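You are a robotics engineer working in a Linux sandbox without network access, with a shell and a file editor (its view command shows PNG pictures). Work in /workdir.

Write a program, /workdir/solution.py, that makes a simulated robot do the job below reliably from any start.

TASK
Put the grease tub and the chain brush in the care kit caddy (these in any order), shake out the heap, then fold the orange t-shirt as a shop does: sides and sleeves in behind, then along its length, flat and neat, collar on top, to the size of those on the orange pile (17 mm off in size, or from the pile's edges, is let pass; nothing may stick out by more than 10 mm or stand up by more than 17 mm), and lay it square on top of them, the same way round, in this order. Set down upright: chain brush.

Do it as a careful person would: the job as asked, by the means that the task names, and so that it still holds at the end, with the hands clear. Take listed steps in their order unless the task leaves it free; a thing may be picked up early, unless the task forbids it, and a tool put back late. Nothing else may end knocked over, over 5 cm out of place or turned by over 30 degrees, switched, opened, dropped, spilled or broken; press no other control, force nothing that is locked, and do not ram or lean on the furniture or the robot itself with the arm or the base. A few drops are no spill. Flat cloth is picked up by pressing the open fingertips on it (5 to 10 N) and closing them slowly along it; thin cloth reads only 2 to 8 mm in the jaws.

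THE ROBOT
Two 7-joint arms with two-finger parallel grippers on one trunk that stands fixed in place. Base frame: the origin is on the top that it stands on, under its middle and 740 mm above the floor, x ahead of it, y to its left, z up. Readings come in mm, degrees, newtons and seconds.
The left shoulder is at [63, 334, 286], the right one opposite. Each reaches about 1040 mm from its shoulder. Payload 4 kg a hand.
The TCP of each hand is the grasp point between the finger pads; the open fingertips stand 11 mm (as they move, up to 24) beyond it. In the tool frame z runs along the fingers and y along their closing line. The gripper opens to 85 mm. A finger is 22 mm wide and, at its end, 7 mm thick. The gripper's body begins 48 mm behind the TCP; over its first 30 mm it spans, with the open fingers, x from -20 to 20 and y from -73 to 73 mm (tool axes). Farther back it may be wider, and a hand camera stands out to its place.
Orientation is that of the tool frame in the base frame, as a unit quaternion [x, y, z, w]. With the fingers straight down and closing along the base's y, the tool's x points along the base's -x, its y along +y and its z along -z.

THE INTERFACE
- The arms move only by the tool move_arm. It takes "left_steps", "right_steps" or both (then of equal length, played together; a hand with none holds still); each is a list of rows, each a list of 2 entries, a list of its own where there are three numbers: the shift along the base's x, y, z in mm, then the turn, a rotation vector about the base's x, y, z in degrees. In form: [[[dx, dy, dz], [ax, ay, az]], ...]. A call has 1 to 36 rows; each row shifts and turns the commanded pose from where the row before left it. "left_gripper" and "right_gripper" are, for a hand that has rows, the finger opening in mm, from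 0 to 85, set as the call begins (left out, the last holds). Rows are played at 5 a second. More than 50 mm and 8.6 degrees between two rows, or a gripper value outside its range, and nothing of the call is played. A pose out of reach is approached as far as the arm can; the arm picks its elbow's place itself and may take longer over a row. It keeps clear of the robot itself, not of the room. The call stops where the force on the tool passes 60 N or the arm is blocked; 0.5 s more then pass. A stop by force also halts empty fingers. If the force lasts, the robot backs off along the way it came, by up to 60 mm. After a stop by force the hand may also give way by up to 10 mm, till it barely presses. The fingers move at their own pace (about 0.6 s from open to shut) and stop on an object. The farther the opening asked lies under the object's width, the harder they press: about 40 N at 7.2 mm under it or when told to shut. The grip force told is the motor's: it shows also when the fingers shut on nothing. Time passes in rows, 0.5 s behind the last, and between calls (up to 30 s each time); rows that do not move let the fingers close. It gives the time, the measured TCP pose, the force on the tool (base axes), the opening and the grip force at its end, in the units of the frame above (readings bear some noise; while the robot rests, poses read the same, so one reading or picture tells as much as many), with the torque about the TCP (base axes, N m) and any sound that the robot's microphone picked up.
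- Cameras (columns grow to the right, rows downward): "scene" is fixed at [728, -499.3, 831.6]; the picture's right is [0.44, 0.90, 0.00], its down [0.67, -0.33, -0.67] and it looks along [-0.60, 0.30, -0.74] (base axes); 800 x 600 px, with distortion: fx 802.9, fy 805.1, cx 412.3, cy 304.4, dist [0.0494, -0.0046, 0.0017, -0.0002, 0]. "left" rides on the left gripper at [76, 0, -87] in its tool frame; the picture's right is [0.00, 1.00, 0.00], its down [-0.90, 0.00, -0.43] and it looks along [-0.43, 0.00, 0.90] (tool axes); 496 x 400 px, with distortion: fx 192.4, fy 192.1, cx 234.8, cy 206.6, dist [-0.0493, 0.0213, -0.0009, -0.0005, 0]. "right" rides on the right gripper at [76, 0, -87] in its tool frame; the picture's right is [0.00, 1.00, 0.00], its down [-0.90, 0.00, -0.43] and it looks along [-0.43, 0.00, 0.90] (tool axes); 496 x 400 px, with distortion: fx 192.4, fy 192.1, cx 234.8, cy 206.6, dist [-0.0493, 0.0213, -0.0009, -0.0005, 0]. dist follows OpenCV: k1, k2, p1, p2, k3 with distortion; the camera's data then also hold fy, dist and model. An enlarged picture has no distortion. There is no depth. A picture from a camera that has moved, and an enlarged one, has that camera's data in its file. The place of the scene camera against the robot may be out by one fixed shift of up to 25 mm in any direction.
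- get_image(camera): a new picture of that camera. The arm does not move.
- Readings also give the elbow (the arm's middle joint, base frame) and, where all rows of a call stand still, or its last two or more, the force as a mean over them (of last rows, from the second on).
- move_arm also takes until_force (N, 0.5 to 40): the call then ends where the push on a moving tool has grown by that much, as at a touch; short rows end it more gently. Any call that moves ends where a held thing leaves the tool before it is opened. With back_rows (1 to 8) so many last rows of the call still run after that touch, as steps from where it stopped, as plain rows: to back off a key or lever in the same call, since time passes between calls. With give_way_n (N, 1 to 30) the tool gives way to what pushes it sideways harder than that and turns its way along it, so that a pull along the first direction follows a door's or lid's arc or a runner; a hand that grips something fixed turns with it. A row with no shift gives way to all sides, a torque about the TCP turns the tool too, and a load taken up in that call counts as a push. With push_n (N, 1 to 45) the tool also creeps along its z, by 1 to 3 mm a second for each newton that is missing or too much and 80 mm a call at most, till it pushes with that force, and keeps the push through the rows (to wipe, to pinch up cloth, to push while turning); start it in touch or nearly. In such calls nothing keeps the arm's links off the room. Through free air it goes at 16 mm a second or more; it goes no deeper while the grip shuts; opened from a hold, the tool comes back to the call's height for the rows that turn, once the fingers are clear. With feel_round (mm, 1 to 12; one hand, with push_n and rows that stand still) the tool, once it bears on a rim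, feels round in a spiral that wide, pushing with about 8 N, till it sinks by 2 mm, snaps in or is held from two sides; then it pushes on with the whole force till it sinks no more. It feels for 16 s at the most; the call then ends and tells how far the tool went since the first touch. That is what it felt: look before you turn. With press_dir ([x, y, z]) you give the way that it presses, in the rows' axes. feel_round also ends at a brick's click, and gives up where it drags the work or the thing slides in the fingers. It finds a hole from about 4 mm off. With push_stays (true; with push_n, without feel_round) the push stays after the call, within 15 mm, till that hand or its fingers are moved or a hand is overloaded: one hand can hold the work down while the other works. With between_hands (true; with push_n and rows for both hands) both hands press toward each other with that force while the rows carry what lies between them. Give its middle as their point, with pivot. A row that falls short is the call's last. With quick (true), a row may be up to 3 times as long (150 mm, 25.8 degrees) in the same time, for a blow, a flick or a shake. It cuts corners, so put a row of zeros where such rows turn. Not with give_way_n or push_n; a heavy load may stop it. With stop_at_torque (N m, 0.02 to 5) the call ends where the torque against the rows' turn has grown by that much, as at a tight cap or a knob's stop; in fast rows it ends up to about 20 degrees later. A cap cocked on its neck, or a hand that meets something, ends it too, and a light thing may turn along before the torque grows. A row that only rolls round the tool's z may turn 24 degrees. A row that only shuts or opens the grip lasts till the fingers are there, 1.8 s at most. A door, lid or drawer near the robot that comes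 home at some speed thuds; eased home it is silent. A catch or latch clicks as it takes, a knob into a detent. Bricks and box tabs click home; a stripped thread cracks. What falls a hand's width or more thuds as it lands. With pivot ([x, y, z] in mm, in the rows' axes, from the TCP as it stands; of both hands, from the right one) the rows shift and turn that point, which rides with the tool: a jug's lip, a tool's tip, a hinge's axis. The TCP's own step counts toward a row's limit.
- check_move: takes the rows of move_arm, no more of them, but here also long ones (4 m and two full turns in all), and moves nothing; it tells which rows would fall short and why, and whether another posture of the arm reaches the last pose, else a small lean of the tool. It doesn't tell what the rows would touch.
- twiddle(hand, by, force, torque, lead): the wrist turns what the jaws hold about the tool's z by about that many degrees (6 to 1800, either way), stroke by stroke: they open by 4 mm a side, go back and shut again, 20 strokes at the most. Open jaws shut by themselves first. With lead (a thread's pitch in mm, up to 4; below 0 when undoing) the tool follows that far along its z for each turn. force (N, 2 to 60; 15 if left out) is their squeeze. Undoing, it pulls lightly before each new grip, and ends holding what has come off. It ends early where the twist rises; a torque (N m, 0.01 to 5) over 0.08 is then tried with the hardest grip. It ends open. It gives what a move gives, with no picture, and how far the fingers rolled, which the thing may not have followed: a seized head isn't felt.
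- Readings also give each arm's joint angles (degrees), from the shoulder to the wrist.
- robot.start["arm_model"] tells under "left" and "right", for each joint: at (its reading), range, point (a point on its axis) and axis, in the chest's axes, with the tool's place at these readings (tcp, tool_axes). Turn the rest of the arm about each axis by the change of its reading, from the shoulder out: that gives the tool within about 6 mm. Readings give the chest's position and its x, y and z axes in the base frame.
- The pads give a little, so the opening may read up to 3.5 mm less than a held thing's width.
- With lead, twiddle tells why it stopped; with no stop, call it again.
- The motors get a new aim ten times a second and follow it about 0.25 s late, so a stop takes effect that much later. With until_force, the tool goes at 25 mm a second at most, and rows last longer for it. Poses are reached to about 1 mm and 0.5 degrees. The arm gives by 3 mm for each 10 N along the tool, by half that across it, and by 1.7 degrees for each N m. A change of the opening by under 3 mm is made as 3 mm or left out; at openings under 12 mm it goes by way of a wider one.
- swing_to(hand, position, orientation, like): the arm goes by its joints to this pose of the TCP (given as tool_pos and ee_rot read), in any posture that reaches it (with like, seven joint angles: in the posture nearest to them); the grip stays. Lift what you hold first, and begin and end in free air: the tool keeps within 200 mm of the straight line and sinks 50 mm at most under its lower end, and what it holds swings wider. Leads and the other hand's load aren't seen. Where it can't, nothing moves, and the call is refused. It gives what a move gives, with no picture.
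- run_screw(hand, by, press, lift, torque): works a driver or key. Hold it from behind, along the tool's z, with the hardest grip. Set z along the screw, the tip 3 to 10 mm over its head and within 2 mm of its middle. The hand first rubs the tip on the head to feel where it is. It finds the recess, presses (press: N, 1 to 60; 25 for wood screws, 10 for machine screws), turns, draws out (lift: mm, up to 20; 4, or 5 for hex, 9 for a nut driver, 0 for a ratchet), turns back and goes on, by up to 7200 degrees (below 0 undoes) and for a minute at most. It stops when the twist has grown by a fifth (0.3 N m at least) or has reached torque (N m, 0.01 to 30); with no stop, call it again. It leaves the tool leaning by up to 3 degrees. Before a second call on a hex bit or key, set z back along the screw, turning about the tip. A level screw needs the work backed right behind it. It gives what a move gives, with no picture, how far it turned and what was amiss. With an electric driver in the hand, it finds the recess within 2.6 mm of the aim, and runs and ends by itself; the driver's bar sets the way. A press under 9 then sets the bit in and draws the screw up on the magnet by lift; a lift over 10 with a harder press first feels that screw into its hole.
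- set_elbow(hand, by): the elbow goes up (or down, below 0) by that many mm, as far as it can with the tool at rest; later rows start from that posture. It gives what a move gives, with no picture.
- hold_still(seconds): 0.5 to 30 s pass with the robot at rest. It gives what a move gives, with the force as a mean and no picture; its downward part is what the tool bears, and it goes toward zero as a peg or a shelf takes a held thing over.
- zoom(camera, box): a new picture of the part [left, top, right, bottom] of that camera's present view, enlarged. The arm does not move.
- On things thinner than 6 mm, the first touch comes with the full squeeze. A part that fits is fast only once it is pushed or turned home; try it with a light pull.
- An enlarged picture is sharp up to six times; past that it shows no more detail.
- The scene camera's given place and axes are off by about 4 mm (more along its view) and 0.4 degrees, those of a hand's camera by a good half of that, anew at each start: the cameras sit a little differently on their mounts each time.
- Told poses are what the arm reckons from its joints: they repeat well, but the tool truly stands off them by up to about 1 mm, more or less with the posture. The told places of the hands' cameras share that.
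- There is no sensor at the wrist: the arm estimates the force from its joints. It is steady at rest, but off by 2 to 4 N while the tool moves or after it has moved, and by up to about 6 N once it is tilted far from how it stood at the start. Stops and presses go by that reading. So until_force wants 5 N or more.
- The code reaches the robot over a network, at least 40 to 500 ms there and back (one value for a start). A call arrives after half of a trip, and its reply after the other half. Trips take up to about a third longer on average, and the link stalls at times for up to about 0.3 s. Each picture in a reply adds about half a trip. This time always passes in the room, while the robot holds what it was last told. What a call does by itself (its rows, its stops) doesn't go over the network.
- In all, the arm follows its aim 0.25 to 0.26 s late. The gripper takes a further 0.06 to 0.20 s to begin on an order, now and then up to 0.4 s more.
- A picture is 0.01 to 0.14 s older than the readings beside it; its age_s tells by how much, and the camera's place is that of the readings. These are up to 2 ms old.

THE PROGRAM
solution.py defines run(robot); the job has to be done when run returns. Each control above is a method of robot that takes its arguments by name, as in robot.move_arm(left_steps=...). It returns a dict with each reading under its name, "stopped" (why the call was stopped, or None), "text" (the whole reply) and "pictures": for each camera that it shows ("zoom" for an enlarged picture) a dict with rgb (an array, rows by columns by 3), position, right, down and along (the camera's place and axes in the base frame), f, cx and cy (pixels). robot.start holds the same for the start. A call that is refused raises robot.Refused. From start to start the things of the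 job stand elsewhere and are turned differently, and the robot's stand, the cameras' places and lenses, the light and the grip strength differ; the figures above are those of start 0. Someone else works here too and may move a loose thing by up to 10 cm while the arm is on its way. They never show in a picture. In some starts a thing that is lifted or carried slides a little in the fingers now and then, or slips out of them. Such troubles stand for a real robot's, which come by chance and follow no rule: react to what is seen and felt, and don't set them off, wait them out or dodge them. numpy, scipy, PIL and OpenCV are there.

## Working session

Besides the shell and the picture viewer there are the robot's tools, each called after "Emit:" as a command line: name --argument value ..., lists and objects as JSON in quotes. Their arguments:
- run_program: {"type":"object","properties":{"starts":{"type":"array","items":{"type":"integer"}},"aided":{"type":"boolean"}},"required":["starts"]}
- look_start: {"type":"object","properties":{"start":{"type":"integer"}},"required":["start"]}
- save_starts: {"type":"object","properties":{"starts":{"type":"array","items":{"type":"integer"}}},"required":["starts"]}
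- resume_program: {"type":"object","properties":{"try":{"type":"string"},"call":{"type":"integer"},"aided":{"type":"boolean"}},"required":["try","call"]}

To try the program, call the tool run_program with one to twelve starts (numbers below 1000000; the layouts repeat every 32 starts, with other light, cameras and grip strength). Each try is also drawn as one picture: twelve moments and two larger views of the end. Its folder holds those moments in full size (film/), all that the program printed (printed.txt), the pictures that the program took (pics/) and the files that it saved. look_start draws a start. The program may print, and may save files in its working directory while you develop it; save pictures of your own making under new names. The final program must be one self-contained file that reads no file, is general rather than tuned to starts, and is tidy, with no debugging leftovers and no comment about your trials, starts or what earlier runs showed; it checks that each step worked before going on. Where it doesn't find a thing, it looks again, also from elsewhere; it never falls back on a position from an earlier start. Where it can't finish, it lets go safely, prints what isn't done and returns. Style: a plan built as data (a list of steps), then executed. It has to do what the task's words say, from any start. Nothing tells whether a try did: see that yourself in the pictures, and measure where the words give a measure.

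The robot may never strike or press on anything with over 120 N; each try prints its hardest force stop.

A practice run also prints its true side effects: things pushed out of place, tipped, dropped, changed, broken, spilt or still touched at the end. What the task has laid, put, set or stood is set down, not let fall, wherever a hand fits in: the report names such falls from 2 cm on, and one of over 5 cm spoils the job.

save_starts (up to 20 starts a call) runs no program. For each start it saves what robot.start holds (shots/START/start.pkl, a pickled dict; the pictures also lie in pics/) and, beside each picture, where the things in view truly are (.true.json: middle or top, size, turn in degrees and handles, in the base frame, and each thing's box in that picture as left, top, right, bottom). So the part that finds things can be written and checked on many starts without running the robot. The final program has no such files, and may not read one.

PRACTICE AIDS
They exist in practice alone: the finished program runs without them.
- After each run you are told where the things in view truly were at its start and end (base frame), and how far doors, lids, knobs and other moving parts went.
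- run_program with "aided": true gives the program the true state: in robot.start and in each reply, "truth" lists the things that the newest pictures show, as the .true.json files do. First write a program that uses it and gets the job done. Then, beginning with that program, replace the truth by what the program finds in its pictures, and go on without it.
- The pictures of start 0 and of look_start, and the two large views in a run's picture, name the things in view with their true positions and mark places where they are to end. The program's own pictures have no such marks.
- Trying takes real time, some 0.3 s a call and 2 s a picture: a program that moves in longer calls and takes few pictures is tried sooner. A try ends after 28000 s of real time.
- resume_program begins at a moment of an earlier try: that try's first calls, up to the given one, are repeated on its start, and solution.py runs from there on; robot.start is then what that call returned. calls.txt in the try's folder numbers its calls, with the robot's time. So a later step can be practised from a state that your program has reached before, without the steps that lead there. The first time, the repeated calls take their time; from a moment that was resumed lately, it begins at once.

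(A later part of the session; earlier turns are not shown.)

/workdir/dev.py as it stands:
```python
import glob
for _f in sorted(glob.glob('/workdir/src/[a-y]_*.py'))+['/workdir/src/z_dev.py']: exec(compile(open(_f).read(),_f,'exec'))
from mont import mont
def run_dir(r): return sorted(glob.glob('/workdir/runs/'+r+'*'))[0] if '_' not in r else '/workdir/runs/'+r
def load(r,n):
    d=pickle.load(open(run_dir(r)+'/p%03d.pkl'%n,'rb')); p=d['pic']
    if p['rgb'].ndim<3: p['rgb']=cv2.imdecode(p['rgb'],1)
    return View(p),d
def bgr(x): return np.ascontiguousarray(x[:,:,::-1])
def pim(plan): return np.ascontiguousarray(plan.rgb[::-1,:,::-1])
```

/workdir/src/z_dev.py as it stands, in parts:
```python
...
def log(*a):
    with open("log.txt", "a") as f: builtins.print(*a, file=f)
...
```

Emit:
run_program --starts '[1,11,19,7,10,17,22,24,28,15,27,31]' --aided true

```text
start 1: the program ran to its end; ended at 234 s after 104 calls; force stops 0; side effects: none; picture: runs/056_start1/film.png
truly, at the start (base frame, mm): grease tub middle [354.0, -359.0, 19.0], turned -55.0 degrees; care kit caddy top [375.0, -542.0, 4.0], turned -45.0 degrees; chain brush middle [296.0, -424.0, 18.0], turned -60.0 degrees; orange t-shirt middle [402.0, -88.0, 22.0], its own corners (two of the hem, then the upper outer ends) [[354.0, -59.0, 3.0], [409.0, -89.0, 2.0], [368.0, -150.0, 1.0], [473.0, 12.0, 2.0]], the middle of its top edge [457.0, -107.0, 2.0], 22% lying open; care kit caddy middle [405.0, -511.0, 11.0], turned -45.0 degrees; oil bottle middle [391.0, -320.0, 44.0], turned -45.0 degrees; bottle cap middle [248.0, -463.0, 10.0], turned -45.0 degrees; wash bottle middle [435.0, -276.0, 49.0], turned -45.0 degrees; bottle cap middle [214.0, -497.0, 10.0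], turned -45.0 degrees; yellow polishing cloth middle [588.0, -296.0, 16.0], its own corners [[612.0, -311.0, 1.0], [546.0, -372.0, 1.0], [654.0, -355.0, 48.0], [689.0, -218.0, 1.0]], 27% lying open
truly, at the end (base frame, mm): grease tub middle [354.0, -359.0, 19.0], turned -55.0 degrees; care kit caddy top [375.0, -542.0, 4.0], turned -45.0 degrees; chain brush middle [296.0, -424.0, 18.0], turned -60.0 degrees; orange t-shirt middle [351.0, -98.0, 14.0], its own corners (two of the hem, then the upper outer ends) [[365.0, -178.0, 41.0], [436.0, -136.0, 10.0], [337.0, -142.0, 12.0], [420.0, -110.0, 6.0]], the middle of its top edge [425.0, -196.0, 4.0], 29% lying open; oil bottle middle [391.0, -320.0, 44.0], turned -45.0 degrees; wash bottle middle [435.0, -276.0, 49.0], turned -45.0 degrees; bottle cap middle [248.0, -463.0, 10.0], turned -45.0 degrees; bottle cap middle [214.0, -497.0, 10.0], turned -45.0 degrees; care kit caddy middle [405.0, -511.0, 11.0], turned -45.0 degrees; yellow polishing cloth middle [588.0, -296.0, 16.0], its own corners [[612.0, -311.0, 1.0], [546.0, -372.0, 1.0], [654.0, -355.0, 48.0], [689.0, -218.0, 1.0]], 27% lying open

start 11: the program ran to its end; ended at 244 s after 108 calls; force stops 0; side effects: none; picture: runs/056_start11/film.png
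truly, at the start (base frame, mm): grease tub middle [276.0, -302.0, 19.0], turned -38.0 degrees; care kit caddy top [304.0, -471.0, 4.0], turned -45.0 degrees; chain brush middle [229.0, -352.0, 18.0], turned -41.0 degrees; orange t-shirt middle [322.0, 13.0, 22.0], its own corners (two of the hem, then the upper outer ends) [[267.0, 25.0, 3.0], [329.0, 16.0, 2.0], [311.0, -56.0, 1.0], [356.0, 132.0, 2.0]], the middle of its top edge [380.0, 14.0, 2.0], 22% lying open; wash bottle middle [364.0, -206.0, 49.0], turned -45.0 degrees; oil bottle middle [320.0, -250.0, 44.0], turned -45.0 degrees; care kit caddy middle [335.0, -440.0, 11.0], turned -45.0 degrees; yellow polishing cloth middle [517.0, -225.0, 16.0], its own corners [[541.0, -240.0, 1.0], [476.0, -301.0, 1.0], [583.0, -285.0, 48.0], [618.0, -147.0, 1.0]], 27% lying open; bottle cap middle [178.0, -392.0, 10.0], turned -45.0 degrees; bottle cap middle [144.0, -426.0, 10.0], turned -45.0 degrees
truly, at the end (base frame, mm): grease tub middle [276.0, -302.0, 19.0], turned -38.0 degrees; care kit caddy top [304.0, -471.0, 4.0], turned -45.0 degrees; chain brush middle [229.0, -352.0, 18.0], turned -41.0 degrees; orange t-shirt middle [304.0, -43.0, 13.0], its own corners (two of the hem, then the upper outer ends) [[329.0, -128.0, 21.0], [379.0, -110.0, 9.0], [292.0, -79.0, 11.0], [350.0, -37.0, 10.0]], the middle of its top edge [358.0, -153.0, 2.0], 28% lying open; oil bottle middle [320.0, -250.0, 44.0], turned -45.0 degrees; wash bottle middle [364.0, -206.0, 49.0], turned -45.0 degrees; care kit caddy middle [335.0, -440.0, 11.0], turned -45.0 degrees; bottle cap middle [178.0, -392.0, 10.0], turned -45.0 degrees; bottle cap middle [144.0, -426.0, 10.0], turned -45.0 degrees; yellow polishing cloth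 middle [517.0, -225.0, 16.0], its own corners [[541.0, -240.0, 1.0], [476.0, -301.0, 1.0], [583.0, -285.0, 48.0], [618.0, -147.0, 1.0]], 27% lying open

start 19: the program ran to its end; ended at 228 s after 104 calls; force stops 0; side effects: none; picture: runs/056_start19/film.png
truly, at the start (base frame, mm): grease tub middle [277.0, -288.0, 19.0], turned -160.0 degrees; care kit caddy top [304.0, -471.0, 4.0], turned -45.0 degrees; chain brush middle [233.0, -349.0, 18.0], turned -53.0 degrees; orange t-shirt middle [389.0, -5.0, 22.0], its own corners (two of the hem, then the upper outer ends) [[333.0, 2.0, 3.0], [395.0, -2.0, 2.0], [384.0, -75.0, 1.0], [411.0, 116.0, 2.0]], the middle of its top edge [446.0, 2.0, 2.0], 22% lying open; care kit caddy middle [334.0, -441.0, 11.0], turned -45.0 degrees; yellow polishing cloth middle [517.0, -226.0, 16.0], its own corners [[541.0, -240.0, 1.0], [475.0, -301.0, 1.0], [583.0, -285.0, 48.0], [618.0, -148.0, 1.0]], 27% lying open; wash bottle middle [364.0, -206.0, 49.0], turned -45.0 degrees; oil bottle middle [320.0, -250.0, 44.0], turned -45.0 degrees; bottle cap middle [177.0, -392.0, 10.0], turned -45.0 degrees; bottle cap middle [144.0, -426.0, 10.0], turned -45.0 degrees
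truly, at the end (base frame, mm): grease tub middle [277.0, -288.0, 19.0], turned -160.0 degrees; care kit caddy top [304.0, -471.0, 4.0], turned -45.0 degrees; chain brush middle [233.0, -349.0, 18.0], turned -53.0 degrees; orange t-shirt middle [291.0, -45.0, 13.0], its own corners (two of the hem, then the upper outer ends) [[262.0, -187.0, 11.0], [368.0, -102.0, 14.0], [292.0, -93.0, 15.0], [333.0, -82.0, 7.0]], the middle of its top edge [357.0, -145.0, 2.0], 30% lying open; oil bottle middle [320.0, -250.0, 44.0], turned -45.0 degrees; wash bottle middle [364.0, -206.0, 49.0], turned -45.0 degrees; care kit caddy middle [334.0, -441.0, 11.0], turned -45.0 degrees; bottle cap middle [177.0, -392.0, 10.0], turned -45.0 degrees; bottle cap middle [144.0, -426.0, 10.0], turned -45.0 degrees; yellow polishing cloth middle [517.0, -226.0, 16.0], its own corners [[541.0, -240.0, 1.0], [475.0, -301.0, 1.0], [583.0, -285.0, 48.0], [618.0, -148.0, 1.0]], 27% lying open

start 7: the program ran to its end; ended at 222 s after 105 calls; force stops 0; side effects: none; picture: runs/056_start7/film.png
truly, at the start (base frame, mm): grease tub middle [277.0, -294.0, 19.0], turned -50.0 degrees; care kit caddy top [304.0, -471.0, 4.0], turned -45.0 degrees; chain brush middle [234.0, -350.0, 18.0], turned -46.0 degrees; orange t-shirt middle [399.0, -14.0, 22.0], its own corners (two of the hem, then the upper outer ends) [[343.0, -14.0, 3.0], [405.0, -11.0, 2.0], [403.0, -84.0, 1.0], [407.0, 109.0, 2.0]], the middle of its top edge [455.0, -1.0, 2.0], 22% lying open; care kit caddy middle [335.0, -440.0, 11.0], turned -45.0 degrees; wash bottle middle [364.0, -206.0, 49.0], turned -45.0 degrees; yellow polishing cloth middle [517.0, -225.0, 16.0], its own corners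 [[541.0, -240.0, 1.0], [476.0, -301.0, 1.0], [583.0, -285.0, 48.0], [618.0, -147.0, 1.0]], 27% lying open; oil bottle middle [320.0, -250.0, 44.0], turned -45.0 degrees; bottle cap middle [178.0, -392.0, 10.0], turned -45.0 degrees; bottle cap middle [144.0, -426.0, 10.0], turned -45.0 degrees
truly, at the end (base frame, mm): grease tub middle [277.0, -294.0, 19.0], turned -50.0 degrees; care kit caddy top [304.0, -471.0, 4.0], turned -45.0 degrees; chain brush middle [234.0, -350.0, 18.0], turned -46.0 degrees; orange t-shirt middle [309.0, -52.0, 14.0], its own corners (two of the hem, then the upper outer ends) [[316.0, -129.0, 35.0], [389.0, -103.0, 38.0], [294.0, -83.0, 14.0], [366.0, -74.0, 11.0]], the middle of its top edge [364.0, -161.0, 2.0], 28% lying open; oil bottle middle [320.0, -250.0, 44.0], turned -45.0 degrees; wash bottle middle [364.0, -206.0, 49.0], turned -45.0 degrees; care kit caddy middle [335.0, -440.0, 11.0], turned -45.0 degrees; bottle cap middle [178.0, -392.0, 10.0], turned -45.0 degrees; bottle cap middle [144.0, -426.0, 10.0], turned -45.0 degrees; yellow polishing cloth middle [517.0, -225.0, 16.0], its own corners [[541.0, -240.0, 1.0], [476.0, -301.0, 1.0], [583.0, -285.0, 48.0], [618.0, -147.0, 1.0]], 27% lying open

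start 10: the program ran to its end; ended at 215 s after 103 calls; force stops 0; side effects: none; picture: runs/056_start10/film.png
truly, at the start (base frame, mm): grease tub middle [361.0, -369.0, 19.0], turned -28.0 degrees; care kit caddy top [375.0, -542.0, 4.0], turned -45.0 degrees; chain brush middle [288.0, -403.0, 18.0], turned -48.0 degrees; orange t-shirt middle [384.0, -83.0, 22.0], its own corners (two of the hem, then the upper outer ends) [[332.0, -63.0, 3.0], [391.0, -82.0, 2.0], [362.0, -150.0, 1.0], [436.0, 28.0, 2.0]], the middle of its top edge [441.0, -92.0, 2.0], 22% lying open; care kit caddy middle [405.0, -511.0, 11.0], turned -45.0 degrees; wash bottle middle [435.0, -276.0, 49.0], turned -45.0 degrees; bottle cap middle [248.0, -463.0, 10.0], turned -45.0 degrees; bottle cap middle [214.0, -497.0, 10.0], turned -45.0 degrees; oil bottle middle [391.0, -320.0, 44.0], turned -45.0 degrees; yellow polishing cloth middle [588.0, -296.0, 16.0], its own corners [[612.0, -311.0, 1.0], [546.0, -372.0, 1.0], [654.0, -355.0, 48.0], [689.0, -218.0, 1.0]], 27% lying open
truly, at the end (base frame, mm): grease tub middle [361.0, -369.0, 19.0], turned -28.0 degrees; care kit caddy top [375.0, -542.0, 4.0], turned -45.0 degrees; chain brush middle [288.0, -403.0, 18.0], turned -48.0 degrees; orange t-shirt middle [343.0, -108.0, 14.0], its own corners (two of the hem, then the upper outer ends) [[361.0, -191.0, 24.0], [422.0, -153.0, 15.0], [312.0, -136.0, 19.0], [384.0, -105.0, 15.0]], the middle of its top edge [415.0, -217.0, 2.0], 29% lying open; oil bottle middle [391.0, -320.0, 44.0], turned -45.0 degrees; wash bottle middle [435.0, -276.0, 49.0], turned -45.0 degrees; bottle cap middle [248.0, -463.0, 10.0], turned -45.0 degrees; bottle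 cap middle [214.0, -497.0, 10.0], turned -45.0 degrees; care kit caddy middle [405.0, -511.0, 11.0], turned -45.0 degrees; yellow polishing cloth middle [588.0, -296.0, 16.0], its own corners [[612.0, -311.0, 1.0], [546.0, -372.0, 1.0], [654.0, -355.0, 48.0], [689.0, -218.0, 1.0]], 27% lying open

start 17: the program ran to its end; ended at 226 s after 107 calls; force stops 0; side effects: none; picture: runs/056_start17/film.png
truly, at the start (base frame, mm): grease tub middle [356.0, -370.0, 19.0], turned -90.0 degrees; care kit caddy top [374.0, -542.0, 4.0], turned -45.0 degrees; chain brush middle [293.0, -427.0, 18.0], turned -72.0 degrees; orange t-shirt middle [448.0, -73.0, 22.0], its own corners (two of the hem, then the upper outer ends) [[399.0, -47.0, 3.0], [455.0, -72.0, 2.0], [420.0, -137.0, 1.0], [512.0, 33.0, 2.0]], the middle of its top edge [504.0, -87.0, 2.0], 22% lying open; care kit caddy middle [405.0, -511.0, 11.0], turned -45.0 degrees; bottle cap middle [248.0, -463.0, 10.0], turned -45.0 degrees; wash bottle middle [435.0, -276.0, 49.0], turned -45.0 degrees; bottle cap middle [214.0, -497.0, 10.0], turned -45.0 degrees; oil bottle middle [391.0, -320.0, 44.0], turned -45.0 degrees; yellow polishing cloth middle [588.0, -296.0, 16.0], its own corners [[612.0, -311.0, 1.0], [546.0, -372.0, 1.0], [654.0, -356.0, 48.0], [689.0, -218.0, 1.0]], 27% lying open
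truly, at the end (base frame, mm): grease tub middle [356.0, -370.0, 19.0], turned -90.0 degrees; care kit caddy top [374.0, -542.0, 4.0], turned -45.0 degrees; chain brush middle [293.0, -427.0, 18.0], turned -72.0 degrees; orange t-shirt middle [359.0, -113.0, 14.0], its own corners (two of the hem, then the upper outer ends) [[379.0, -190.0, 19.0], [443.0, -151.0, 31.0], [343.0, -144.0, 12.0], [408.0, -109.0, 15.0]], the middle of its top edge [423.0, -223.0, 2.0], 28% lying open; oil bottle middle [391.0, -320.0, 44.0], turned -45.0 degrees; wash bottle middle [435.0, -276.0, 49.0], turned -45.0 degrees; bottle cap middle [248.0, -463.0, 10.0], turned -45.0 degrees; bottle cap middle [214.0, -497.0, 10.0], turned -45.0 degrees; care kit caddy middle [405.0, -511.0, 11.0], turned -45.0 degrees; yellow polishing cloth middle [588.0, -296.0, 16.0], its own corners [[612.0, -311.0, 1.0], [546.0, -372.0, 1.0], [654.0, -356.0, 48.0], [689.0, -218.0, 1.0]], 27% lying open

start 22: the program ran to its end; ended at 215 s after 103 calls; force stops 0; side effects: none; picture: runs/056_start22/film.png
truly, at the start (base frame, mm): grease tub middle [285.0, -296.0, 19.0], turned -42.0 degrees; care kit caddy top [304.0, -471.0, 4.0], turned -45.0 degrees; chain brush middle [216.0, -325.0, 18.0], turned -42.0 degrees; orange t-shirt middle [311.0, -17.0, 22.0], its own corners (two of the hem, then the upper outer ends) [[258.0, 0.0, 3.0], [318.0, -16.0, 2.0], [294.0, -85.0, 1.0], [356.0, 97.0, 2.0]], the middle of its top edge [369.0, -22.0, 2.0], 22% lying open; care kit caddy middle [335.0, -440.0, 11.0], turned -45.0 degrees; wash bottle middle [364.0, -206.0, 49.0], turned -45.0 degrees; yellow polishing cloth middle [517.0, -225.0, 16.0], its own corners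 [[541.0, -240.0, 1.0], [476.0, -301.0, 1.0], [583.0, -285.0, 48.0], [618.0, -147.0, 1.0]], 27% lying open; oil bottle middle [320.0, -250.0, 44.0], turned -45.0 degrees; bottle cap middle [178.0, -392.0, 10.0], turned -45.0 degrees; bottle cap middle [144.0, -426.0, 10.0], turned -45.0 degrees
truly, at the end (base frame, mm): grease tub middle [285.0, -296.0, 19.0], turned -42.0 degrees; care kit caddy top [304.0, -471.0, 4.0], turned -45.0 degrees; chain brush middle [216.0, -325.0, 18.0], turned -42.0 degrees; orange t-shirt middle [290.0, -55.0, 14.0], its own corners (two of the hem, then the upper outer ends) [[297.0, -145.0, 46.0], [360.0, -124.0, 18.0], [265.0, -89.0, 11.0], [335.0, -79.0, 13.0]], the middle of its top edge [354.0, -157.0, 2.0], 27% lying open; oil bottle middle [320.0, -250.0, 44.0], turned -45.0 degrees; wash bottle middle [364.0, -206.0, 49.0], turned -45.0 degrees; care kit caddy middle [335.0, -440.0, 11.0], turned -45.0 degrees; bottle cap middle [178.0, -392.0, 10.0], turned -45.0 degrees; bottle cap middle [144.0, -426.0, 10.0], turned -45.0 degrees; yellow polishing cloth middle [517.0, -225.0, 16.0], its own corners [[541.0, -240.0, 1.0], [476.0, -301.0, 1.0], [583.0, -285.0, 48.0], [618.0, -147.0, 1.0]], 27% lying open

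start 24: the program ran to its end; ended at 220 s after 100 calls; force stops 0; side effects: none; picture: runs/056_start24/film.png
truly, at the start (base frame, mm): grease tub middle [282.0, -292.0, 19.0], turned -41.0 degrees; care kit caddy top [304.0, -471.0, 4.0], turned -45.0 degrees; chain brush middle [242.0, -362.0, 18.0], turned -52.0 degrees; orange t-shirt middle [308.0, 20.0, 22.0], its own corners (two of the hem, then the upper outer ends) [[256.0, 42.0, 3.0], [315.0, 21.0, 2.0], [284.0, -46.0, 1.0], [362.0, 130.0, 2.0]], the middle of its top edge [365.0, 10.0, 2.0], 22% lying open; care kit caddy middle [334.0, -441.0, 11.0], turned -45.0 degrees; wash bottle middle [364.0, -206.0, 49.0], turned -45.0 degrees; yellow polishing cloth middle [517.0, -226.0, 16.0], its own corners [[541.0, -240.0, 1.0], [475.0, -301.0, 1.0], [583.0, -285.0, 48.0], [618.0, -148.0, 1.0]], 27% lying open; oil bottle middle [320.0, -250.0, 44.0], turned -45.0 degrees; bottle cap middle [177.0, -392.0, 10.0], turned -45.0 degrees
truly, at the end (base frame, mm): grease tub middle [282.0, -292.0, 19.0], turned -41.0 degrees; care kit caddy top [304.0, -471.0, 4.0], turned -45.0 degrees; chain brush middle [242.0, -362.0, 18.0], turned -52.0 degrees; orange t-shirt middle [312.0, -35.0, 15.0], its own corners (two of the hem, then the upper outer ends) [[327.0, -122.0, 37.0], [380.0, -96.0, 30.0], [290.0, -54.0, 11.0], [371.0, -20.0, 10.0]], the middle of its top edge [385.0, -136.0, 3.0], 26% lying open; oil bottle middle [320.0, -250.0, 44.0], turned -45.0 degrees; wash bottle middle [364.0, -206.0, 49.0], turned -45.0 degrees; care kit caddy middle [334.0, -441.0, 11.0], turned -45.0 degrees; bottle cap middle [177.0, -392.0, 10.0], turned -45.0 degrees; bottle cap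 middle [144.0, -426.0, 10.0], turned -45.0 degrees; yellow polishing cloth middle [517.0, -226.0, 16.0], its own corners [[541.0, -240.0, 1.0], [475.0, -301.0, 1.0], [583.0, -285.0, 48.0], [618.0, -148.0, 1.0]], 27% lying open

start 28: the program ran to its end; ended at 242 s after 101 calls; force stops 0; side effects: none; picture: runs/056_start28/film.png
truly, at the start (base frame, mm): grease tub middle [277.0, -297.0, 19.0], turned -163.0 degrees; care kit caddy top [304.0, -471.0, 4.0], turned -45.0 degrees; chain brush middle [228.0, -352.0, 18.0], turned 147.0 degrees; orange t-shirt middle [379.0, -30.0, 22.0], its own corners (two of the hem, then the upper outer ends) [[326.0, -14.0, 3.0], [386.0, -28.0, 2.0], [362.0, -98.0, 1.0], [423.0, 85.0, 2.0]], the middle of its top edge [437.0, -34.0, 2.0], 22% lying open; care kit caddy middle [334.0, -441.0, 11.0], turned -45.0 degrees; wash bottle middle [364.0, -206.0, 49.0], turned -45.0 degrees; yellow polishing cloth middle [517.0, -226.0, 16.0], its own corners [[541.0, -240.0, 1.0], [475.0, -301.0, 1.0], [583.0, -285.0, 48.0], [618.0, -148.0, 1.0]], 27% lying open; oil bottle middle [320.0, -250.0, 44.0], turned -45.0 degrees
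truly, at the end (base frame, mm): grease tub middle [277.0, -297.0, 19.0], turned -163.0 degrees; care kit caddy top [304.0, -471.0, 4.0], turned -45.0 degrees; chain brush middle [228.0, -352.0, 18.0], turned 147.0 degrees; orange t-shirt middle [296.0, -50.0, 14.0], its own corners (two of the hem, then the upper outer ends) [[304.0, -131.0, 17.0], [369.0, -99.0, 21.0], [271.0, -99.0, 10.0], [363.0, -72.0, 7.0]], the middle of its top edge [362.0, -160.0, 2.0], 29% lying open; oil bottle middle [320.0, -250.0, 44.0], turned -45.0 degrees; wash bottle middle [364.0, -206.0, 49.0], turned -45.0 degrees; care kit caddy middle [334.0, -441.0, 11.0], turned -45.0 degrees; bottle cap middle [177.0, -392.0, 10.0], turned -45.0 degrees; bottle cap middle [144.0, -426.0, 10.0], turned -45.0 degrees; yellow polishing cloth middle [517.0, -226.0, 16.0], its own corners [[541.0, -240.0, 1.0], [475.0, -301.0, 1.0], [583.0, -285.0, 48.0], [618.0, -148.0, 1.0]], 27% lying open

start 15: the program ran to its end; ended at 223 s after 106 calls; force stops 0; side effects: none; picture: runs/056_start15/film.png
truly, at the start (base frame, mm): grease tub middle [285.0, -312.0, 19.0], turned -43.0 degrees; care kit caddy top [304.0, -471.0, 4.0], turned -45.0 degrees; chain brush middle [217.0, -343.0, 18.0], turned -52.0 degrees; orange t-shirt middle [369.0, 2.0, 22.0], its own corners (two of the hem, then the upper outer ends) [[317.0, 21.0, 3.0], [376.0, 3.0, 2.0], [348.0, -65.0, 1.0], [419.0, 114.0, 1.0]], the middle of its top edge [426.0, -6.0, 2.0], 22% lying open; wash bottle middle [364.0, -206.0, 49.0], turned -45.0 degrees; yellow polishing cloth middle [517.0, -225.0, 16.0], its own corners [[541.0, -240.0, 1.0], [476.0, -301.0, 1.0], [583.0, -285.0, 48.0], [618.0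, -147.0, 1.0]], 27% lying open; oil bottle middle [320.0, -250.0, 44.0], turned -45.0 degrees; care kit caddy middle [335.0, -440.0, 11.0], turned -45.0 degrees; bottle cap middle [178.0, -392.0, 10.0], turned -45.0 degrees; bottle cap middle [144.0, -426.0, 10.0], turned -45.0 degrees
truly, at the end (base frame, mm): grease tub middle [285.0, -312.0, 19.0], turned -43.0 degrees; care kit caddy top [304.0, -471.0, 4.0], turned -45.0 degrees; chain brush middle [217.0, -343.0, 18.0], turned -52.0 degrees; orange t-shirt middle [332.0, -45.0, 14.0], its own corners (two of the hem, then the upper outer ends) [[356.0, -125.0, 36.0], [405.0, -107.0, 29.0], [380.0, -42.0, 19.0], [401.0, -26.0, 7.0]], the middle of its top edge [382.0, -160.0, 2.0], 26% lying open; oil bottle middle [320.0, -250.0, 44.0], turned -45.0 degrees; wash bottle middle [364.0, -206.0, 49.0], turned -45.0 degrees; care kit caddy middle [335.0, -440.0, 11.0], turned -45.0 degrees; bottle cap middle [178.0, -392.0, 10.0], turned -45.0 degrees; bottle cap middle [144.0, -426.0, 10.0], turned -45.0 degrees; yellow polishing cloth middle [517.0, -225.0, 16.0], its own corners [[541.0, -240.0, 1.0], [476.0, -301.0, 1.0], [583.0, -285.0, 48.0], [618.0, -147.0, 1.0]], 27% lying open

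start 27: the program ran to its end; ended at 223 s after 105 calls; force stops 0; side effects: none; picture: runs/056_start27/film.png
truly, at the start (base frame, mm): grease tub middle [351.0, -361.0, 19.0], turned -44.0 degrees; care kit caddy top [374.0, -542.0, 4.0], turned -45.0 degrees; chain brush middle [298.0, -421.0, 18.0], turned -69.0 degrees; orange t-shirt middle [409.0, -80.0, 22.0], its own corners (two of the hem, then the upper outer ends) [[354.0, -74.0, 3.0], [416.0, -78.0, 2.0], [405.0, -150.0, 1.0], [431.0, 41.0, 1.0]], the middle of its top edge [467.0, -74.0, 2.0], 22% lying open; care kit caddy middle [405.0, -511.0, 11.0], turned -45.0 degrees; oil bottle middle [391.0, -320.0, 44.0], turned -45.0 degrees; wash bottle middle [435.0, -276.0, 49.0], turned -45.0 degrees; bottle cap middle [248.0, -463.0, 10.0], turned -45.0 degrees; bottle cap middle [214.0, -497.0, 10.0], turned -45.0 degrees; yellow polishing cloth middle [588.0, -296.0, 16.0], its own corners [[612.0, -311.0, 1.0], [546.0, -372.0, 1.0], [654.0, -356.0, 48.0], [689.0, -218.0, 1.0]], 27% lying open
truly, at the end (base frame, mm): grease tub middle [351.0, -361.0, 19.0], turned -44.0 degrees; care kit caddy top [374.0, -542.0, 4.0], turned -45.0 degrees; chain brush middle [298.0, -421.0, 18.0], turned -69.0 degrees; orange t-shirt middle [353.0, -111.0, 14.0], its own corners (two of the hem, then the upper outer ends) [[373.0, -189.0, 26.0], [436.0, -149.0, 17.0], [323.0, -134.0, 11.0], [422.0, -95.0, 14.0]], the middle of its top edge [418.0, -228.0, 2.0], 27% lying open; oil bottle middle [391.0, -320.0, 44.0], turned -45.0 degrees; wash bottle middle [435.0, -276.0, 49.0], turned -45.0 degrees; bottle cap middle [248.0, -463.0, 10.0], turned -45.0 degrees; bottle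 cap middle [214.0, -497.0, 10.0], turned -45.0 degrees; care kit caddy middle [405.0, -511.0, 11.0], turned -45.0 degrees; yellow polishing cloth middle [588.0, -296.0, 16.0], its own corners [[612.0, -311.0, 1.0], [546.0, -372.0, 1.0], [654.0, -356.0, 48.0], [689.0, -218.0, 1.0]], 27% lying open

start 31: the program ran to its end; ended at 153 s after 58 calls; force stops 0; side effects: club tee is still touched; picture: runs/056_start31/film.png
truly, at the start (base frame, mm): grease tub middle [291.0, -299.0, 19.0], turned -44.0 degrees; care kit caddy top [304.0, -471.0, 4.0], turned -45.0 degrees; chain brush middle [235.0, -352.0, 18.0], turned -38.0 degrees; orange t-shirt middle [319.0, -14.0, 22.0], its own corners (two of the hem, then the upper outer ends) [[270.0, 13.0, 3.0], [326.0, -14.0, 2.0], [288.0, -77.0, 1.0], [385.0, 90.0, 1.0]], the middle of its top edge [374.0, -30.0, 2.0], 22% lying open; care kit caddy middle [334.0, -441.0, 11.0], turned -45.0 degrees; wash bottle middle [364.0, -206.0, 49.0], turned -45.0 degrees; yellow polishing cloth middle [517.0, -226.0, 16.0], its own corners [[541.0, -240.0, 1.0], [475.0, -301.0, 1.0], [583.0, -285.0, 48.0], [618.0, -148.0, 1.0]], 27% lying open; oil bottle middle [320.0, -250.0, 44.0], turned -45.0 degrees; bottle cap middle [177.0, -392.0, 10.0], turned -45.0 degrees; bottle cap middle [144.0, -426.0, 10.0], turned -45.0 degrees
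truly, at the end (base frame, mm): grease tub middle [291.0, -299.0, 19.0], turned -44.0 degrees; care kit caddy top [304.0, -471.0, 4.0], turned -45.0 degrees; chain brush middle [235.0, -352.0, 18.0], turned -38.0 degrees; orange t-shirt middle [263.0, 18.0, 6.0], its own corners (two of the hem, then the upper outer ends) [[26.0, 143.0, 5.0], [289.0, 274.0, 9.0], [472.0, 56.0, 16.0], [110.0, -184.0, 3.0]], the middle of its top edge [363.0, -159.0, 2.0], 93% lying open; oil bottle middle [320.0, -250.0, 44.0], turned -45.0 degrees; bottle cap middle [177.0, -392.0, 10.0], turned -45.0 degrees; wash bottle middle [364.0, -206.0, 49.0], turned -45.0 degrees; bottle cap middle [144.0, -426.0, 10.0], turned -45.0 degrees; yellow polishing cloth middle [517.0, -226.0, 16.0], its own corners [[541.0, -240.0, 1.0], [475.0, -301.0, 1.0], [583.0, -285.0, 48.0], [618.0, -148.0, 1.0]], 27% lying open; care kit caddy middle [334.0, -441.0, 11.0], turned -45.0 degrees
TROUBLE stretch the sleeves the load has slipped from the fingers
```

```bash
cd /workdir; cat > sn.py <<'E'
import sys,re,glob
for d in sorted(glob.glob('runs/%s_start*'%sys.argv[1]),key=lambda d:int(d.split('start')[1])):
    L=open(d+'/log.txt').read(); print(d[9:],*re.findall(r'^variant (\d)',L,re.M),*[x.replace('.0','').replace(' ','') for x in re.findall(r'^(?:cuffs|grips) (.*)',L,re.M)])
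    S=re.findall(r'^snap \w+ (\S+) h(\S+ \S+) (\S+) (\S+)',L,re.M)
    print('    ',' '.join(s[0] for s in S[:3]),'|',' '.join(s[0] for s in S[3:6]),'|',' '.join('%s(%s)'%s[:2] for s in S[6:]),*(S[7][2:] if len(S)>7 else ''))
E
python3 sn.py 056; grep -B8 TROUBLE runs/056_start31/log.txt | cut -c1-150;  python3 st.py 056 2 gacd
```

```text
start1 0 [[223,-118],[210,-83]]slack[1.1.] -1[[153,-412],[208,-83]][96.93.]0 1[[137,-403],[215,-113]][86.90.]13 [[71,-422],[-70,-425]]widths[172,175,175,173,175,177]
     n-17,-9 n-14,-7 n-14,-7 | n-1,-11 n-3,-10 n-3,-10 | n-4,-5(-14,-417 23,-414) n8,-23(-22,-436 29,-429) n20,-6(-23,-61 57,-51) n20,-6(-25,-49 58,-53) 2.8 2.3
start7 1 [[212,-116],[192,-88]]slack[7.3.] -1[[148,-409],[191,-83]][93.93.]0 1[[137,-407],[220,-111]][90.98.]10 [[75,-421],[-75,-427]]widths[181,183,182,180,178,172]
     n-18,-12 n-15,-9 n-15,-9 | n-2,-7 n-2,-7 n-2,-7 | n-14,-4(-30,-422 38,-423) n-8,-12(-33,-421 49,-413) n-6,0(-35,-72 49,-77) n-6,0(-33,-49 45,-40) 3.3 5.3
start10 1 [[207,-132],[219,-99]]slack[9.8.] -1[[151,-411],[231,-101]][94.93.]0 1[[139,-413],[208,-131]][89.90.]8 [[73,-432],[-70,-432]]widths[174,176,175,171,172,167]
     n-4,-2 n-4,-2 n-5,-2 | n5,-7 n5,-7 n5,-7 | n9,-6(-11,-426 35,-426) n9,-10(-15,-428 42,-423) n15,0(-17,-63 41,-67) n15,2(-15,-49 42,-51) 7.6 4.8
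start11 0 [[214,-110],[227,-108]]slack[4.10.] -1[[150,-409],[232,-107]][94.93.]0 1[[133,-407],[218,-117]][94.101.]10 [[73,-420],[-72,-429]]widths[177,177,177,176,181,181]
     n-13,-5 n-10,-3 n-10,-3 | n1,-3 n0,-4 n0,-4 | n-15,-2(-15,-420 34,-423) n-5,-20(-20,-439 50,-434) n-4,-9(-19,-53 49,-78) n-4,-9(-17,-45 37,-36) 3.1 2.3
start15 3 [[190,-141],[231,-116]]slack[6.8.] -1[[153,-410],[236,-111]][98.93.]0 1[[127,-410],[179,-126]][94.108.]14 [[69,-427],[-70,-432]]widths[171,172,171,165,167,161]
     n-15,-9 n-12,-7 n-12,-7 | n1,-7 n1,-7 n1,-7 | n-16,-7(-17,-429 31,-431) n-12,-19(-22,-437 43,-423) n-9,-6(-18,-58 40,-71) n-10,-6(-16,-50 36,-42) 3.7 4.1
start17 1 [[217,-122],[219,-120]]slack[7.17.] -1[[153,-412],[224,-117]][96.93.]4 1[[139,-409],[218,-122]][91.91.]7 [[79,-421],[-73,-423]]widths[183,186,175,174,178,177]
     n-12,-15 n-10,-10 n-11,-11 | n0,-12 n0,-12 n0,-12 | n-1,-5(-22,-416 53,-417) n-1,-5(-26,-415 61,-404) n3,8(-21,-65 65,-68) n4,7(-19,-43 55,-47) 3.7 3.3
start19 0 [[199,-95],[193,-79]]slack[4.0.] -1[[149,-414],[185,-81]][93.93.]1 1[[140,-413],[211,-100]][91.91.]8 [[75,-428],[-75,-430]]widths[181,181,182,181,183,181]
     n-12,-5 n-11,-5 n-11,-5 | n-5,-12 n-5,-12 n-5,-12 | n-5,-3(-30,-426 41,-424) n4,-24(-30,-443 45,-436) n9,-15(-27,-65 47,-74) n13,-10(-26,-47 47,-45) 2.4 2.4
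start22 2 [[204,-123],[168,-119]]slack[5.58.] -1[[147,-397],[201,-86]][93.93.]0 1[[134,-399],[220,-107]][86.95.]9 [[71,-424],[-71,-425]]widths[174,173,172,171,172,167]
     n-14,-10 n-7,-4 n-7,-4 | n3,-6 n3,-5 n3,-5 | n0,-10(-21,-426 33,-426) n11,-29(-32,-446 42,-436) n18,-10(-26,-79 43,-74) n18,-10(-30,-47 38,-37) 3.5 3.2
start24 2 [[206,-115],[216,-119]]slack[24.26.] -1[[146,-412],[227,-121]][94.93.]7 1[[132,-412],[221,-125]][88.106.]6 [[67,-428],[-73,-429]]widths[171,175,173,173,165,165]
     n-3,-8 n3,-7 n2,-6 | n13,-10 n14,-12 n16,-12 | n-2,-8(-23,-429 31,-427) n6,-25(-39,-445 37,-443) n9,-13(-31,-70 38,-80) n8,-13(-34,-58 28,-51) 3.2 2.6
start27 3 [[204,-127],[197,-100]]slack[15.29.] -1[[153,-408],[241,-104]][97.93.]0 1[[136,-405],[216,-123]][91.100.]9 [[71,-425],[-71,-428]]widths[174,175,172,168,168,163]
     n-12,-6 n-5,1 n-5,1 | n4,-2 n-1,0 n-1,0 | n-2,-1(-13,-418 30,-418) n-4,-2(-24,-420 35,-413) n1,7(-19,-54 63,-56) n2,9(-19,-47 56,-52) 2.4 3.7
start28 2 [[214,-127],[176,-118]]slack[7.43.] -1[[152,-394],[205,-86]][95.93.]0 1[[135,-389],[216,-100]][88.96.]12 [[75,-422],[-74,-421]]widths[179,179,172,169,169,162]
     n-20,-3 n-11,6 n-11,6 | n-2,4 n-2,4 n-2,4 | n-4,-5(-34,-416 36,-420) n5,-21(-28,-426 46,-432) n11,5(-29,-47 47,-61) n11,5(-27,-47 47,-45) 3.2 2.4
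start31 3 [[196,-149],[221,-118]]slack[18.17.]
      |  | 
#55 r  5 r  5 t143.0 [204, -40, 3, -16, 9, -15] e1.8 F [-1, 0, 7] gap 34.4  sw-8 q 62 35 -12 139 17 25 -152 
#56 l  2 r 53 t149.1 [289, 369, 3, -16, 1, 0] e4.2 F [0, -1, 8] gap 4.8  sw-18 q 50 46 27 98 -30 41 52 
#56 r  2 r 53 t149.1 [204, -41, 6, -16, 9, -16] e4.1 F [-5, -1, 17] gap 1.3  sw-8 q 62 34 -12 139 17 25 -151 
#57 l  2 r 15 t151.0 [286, 371, 9, -16, 0, 0] e1.2 F [0, 0, -1] gap 4.3  sw-18 q 50 46 27 98 -29 42 52 
#57 r  2 r 15 t151.0 [204, -40, 11, -16, 9, -16] e0.6 F [-2, 0, 0] gap 0.8  sw-8 q 62 33 -13 139 16 27 -151 
   > stopped in row 4 (right hand): the held thing left the tool; the commanded pose is now the measured one
#58 l 10 r 10 t152.5 [290, 374, 19, -16, 0, 0] e22.6 F [0, 0, 0] gap 4.3  sw-18 q 50 45 27 97 -28 44 51 
#58 r 10 r 10 t152.5 [204, -40, 21, -16, 9, -16] e13.0 F [-2, -1, 1] gap 0.4  sw-8 q 61 31 -14 138 15 29 -150 
TROUBLE the load has slipped from the fingers
```

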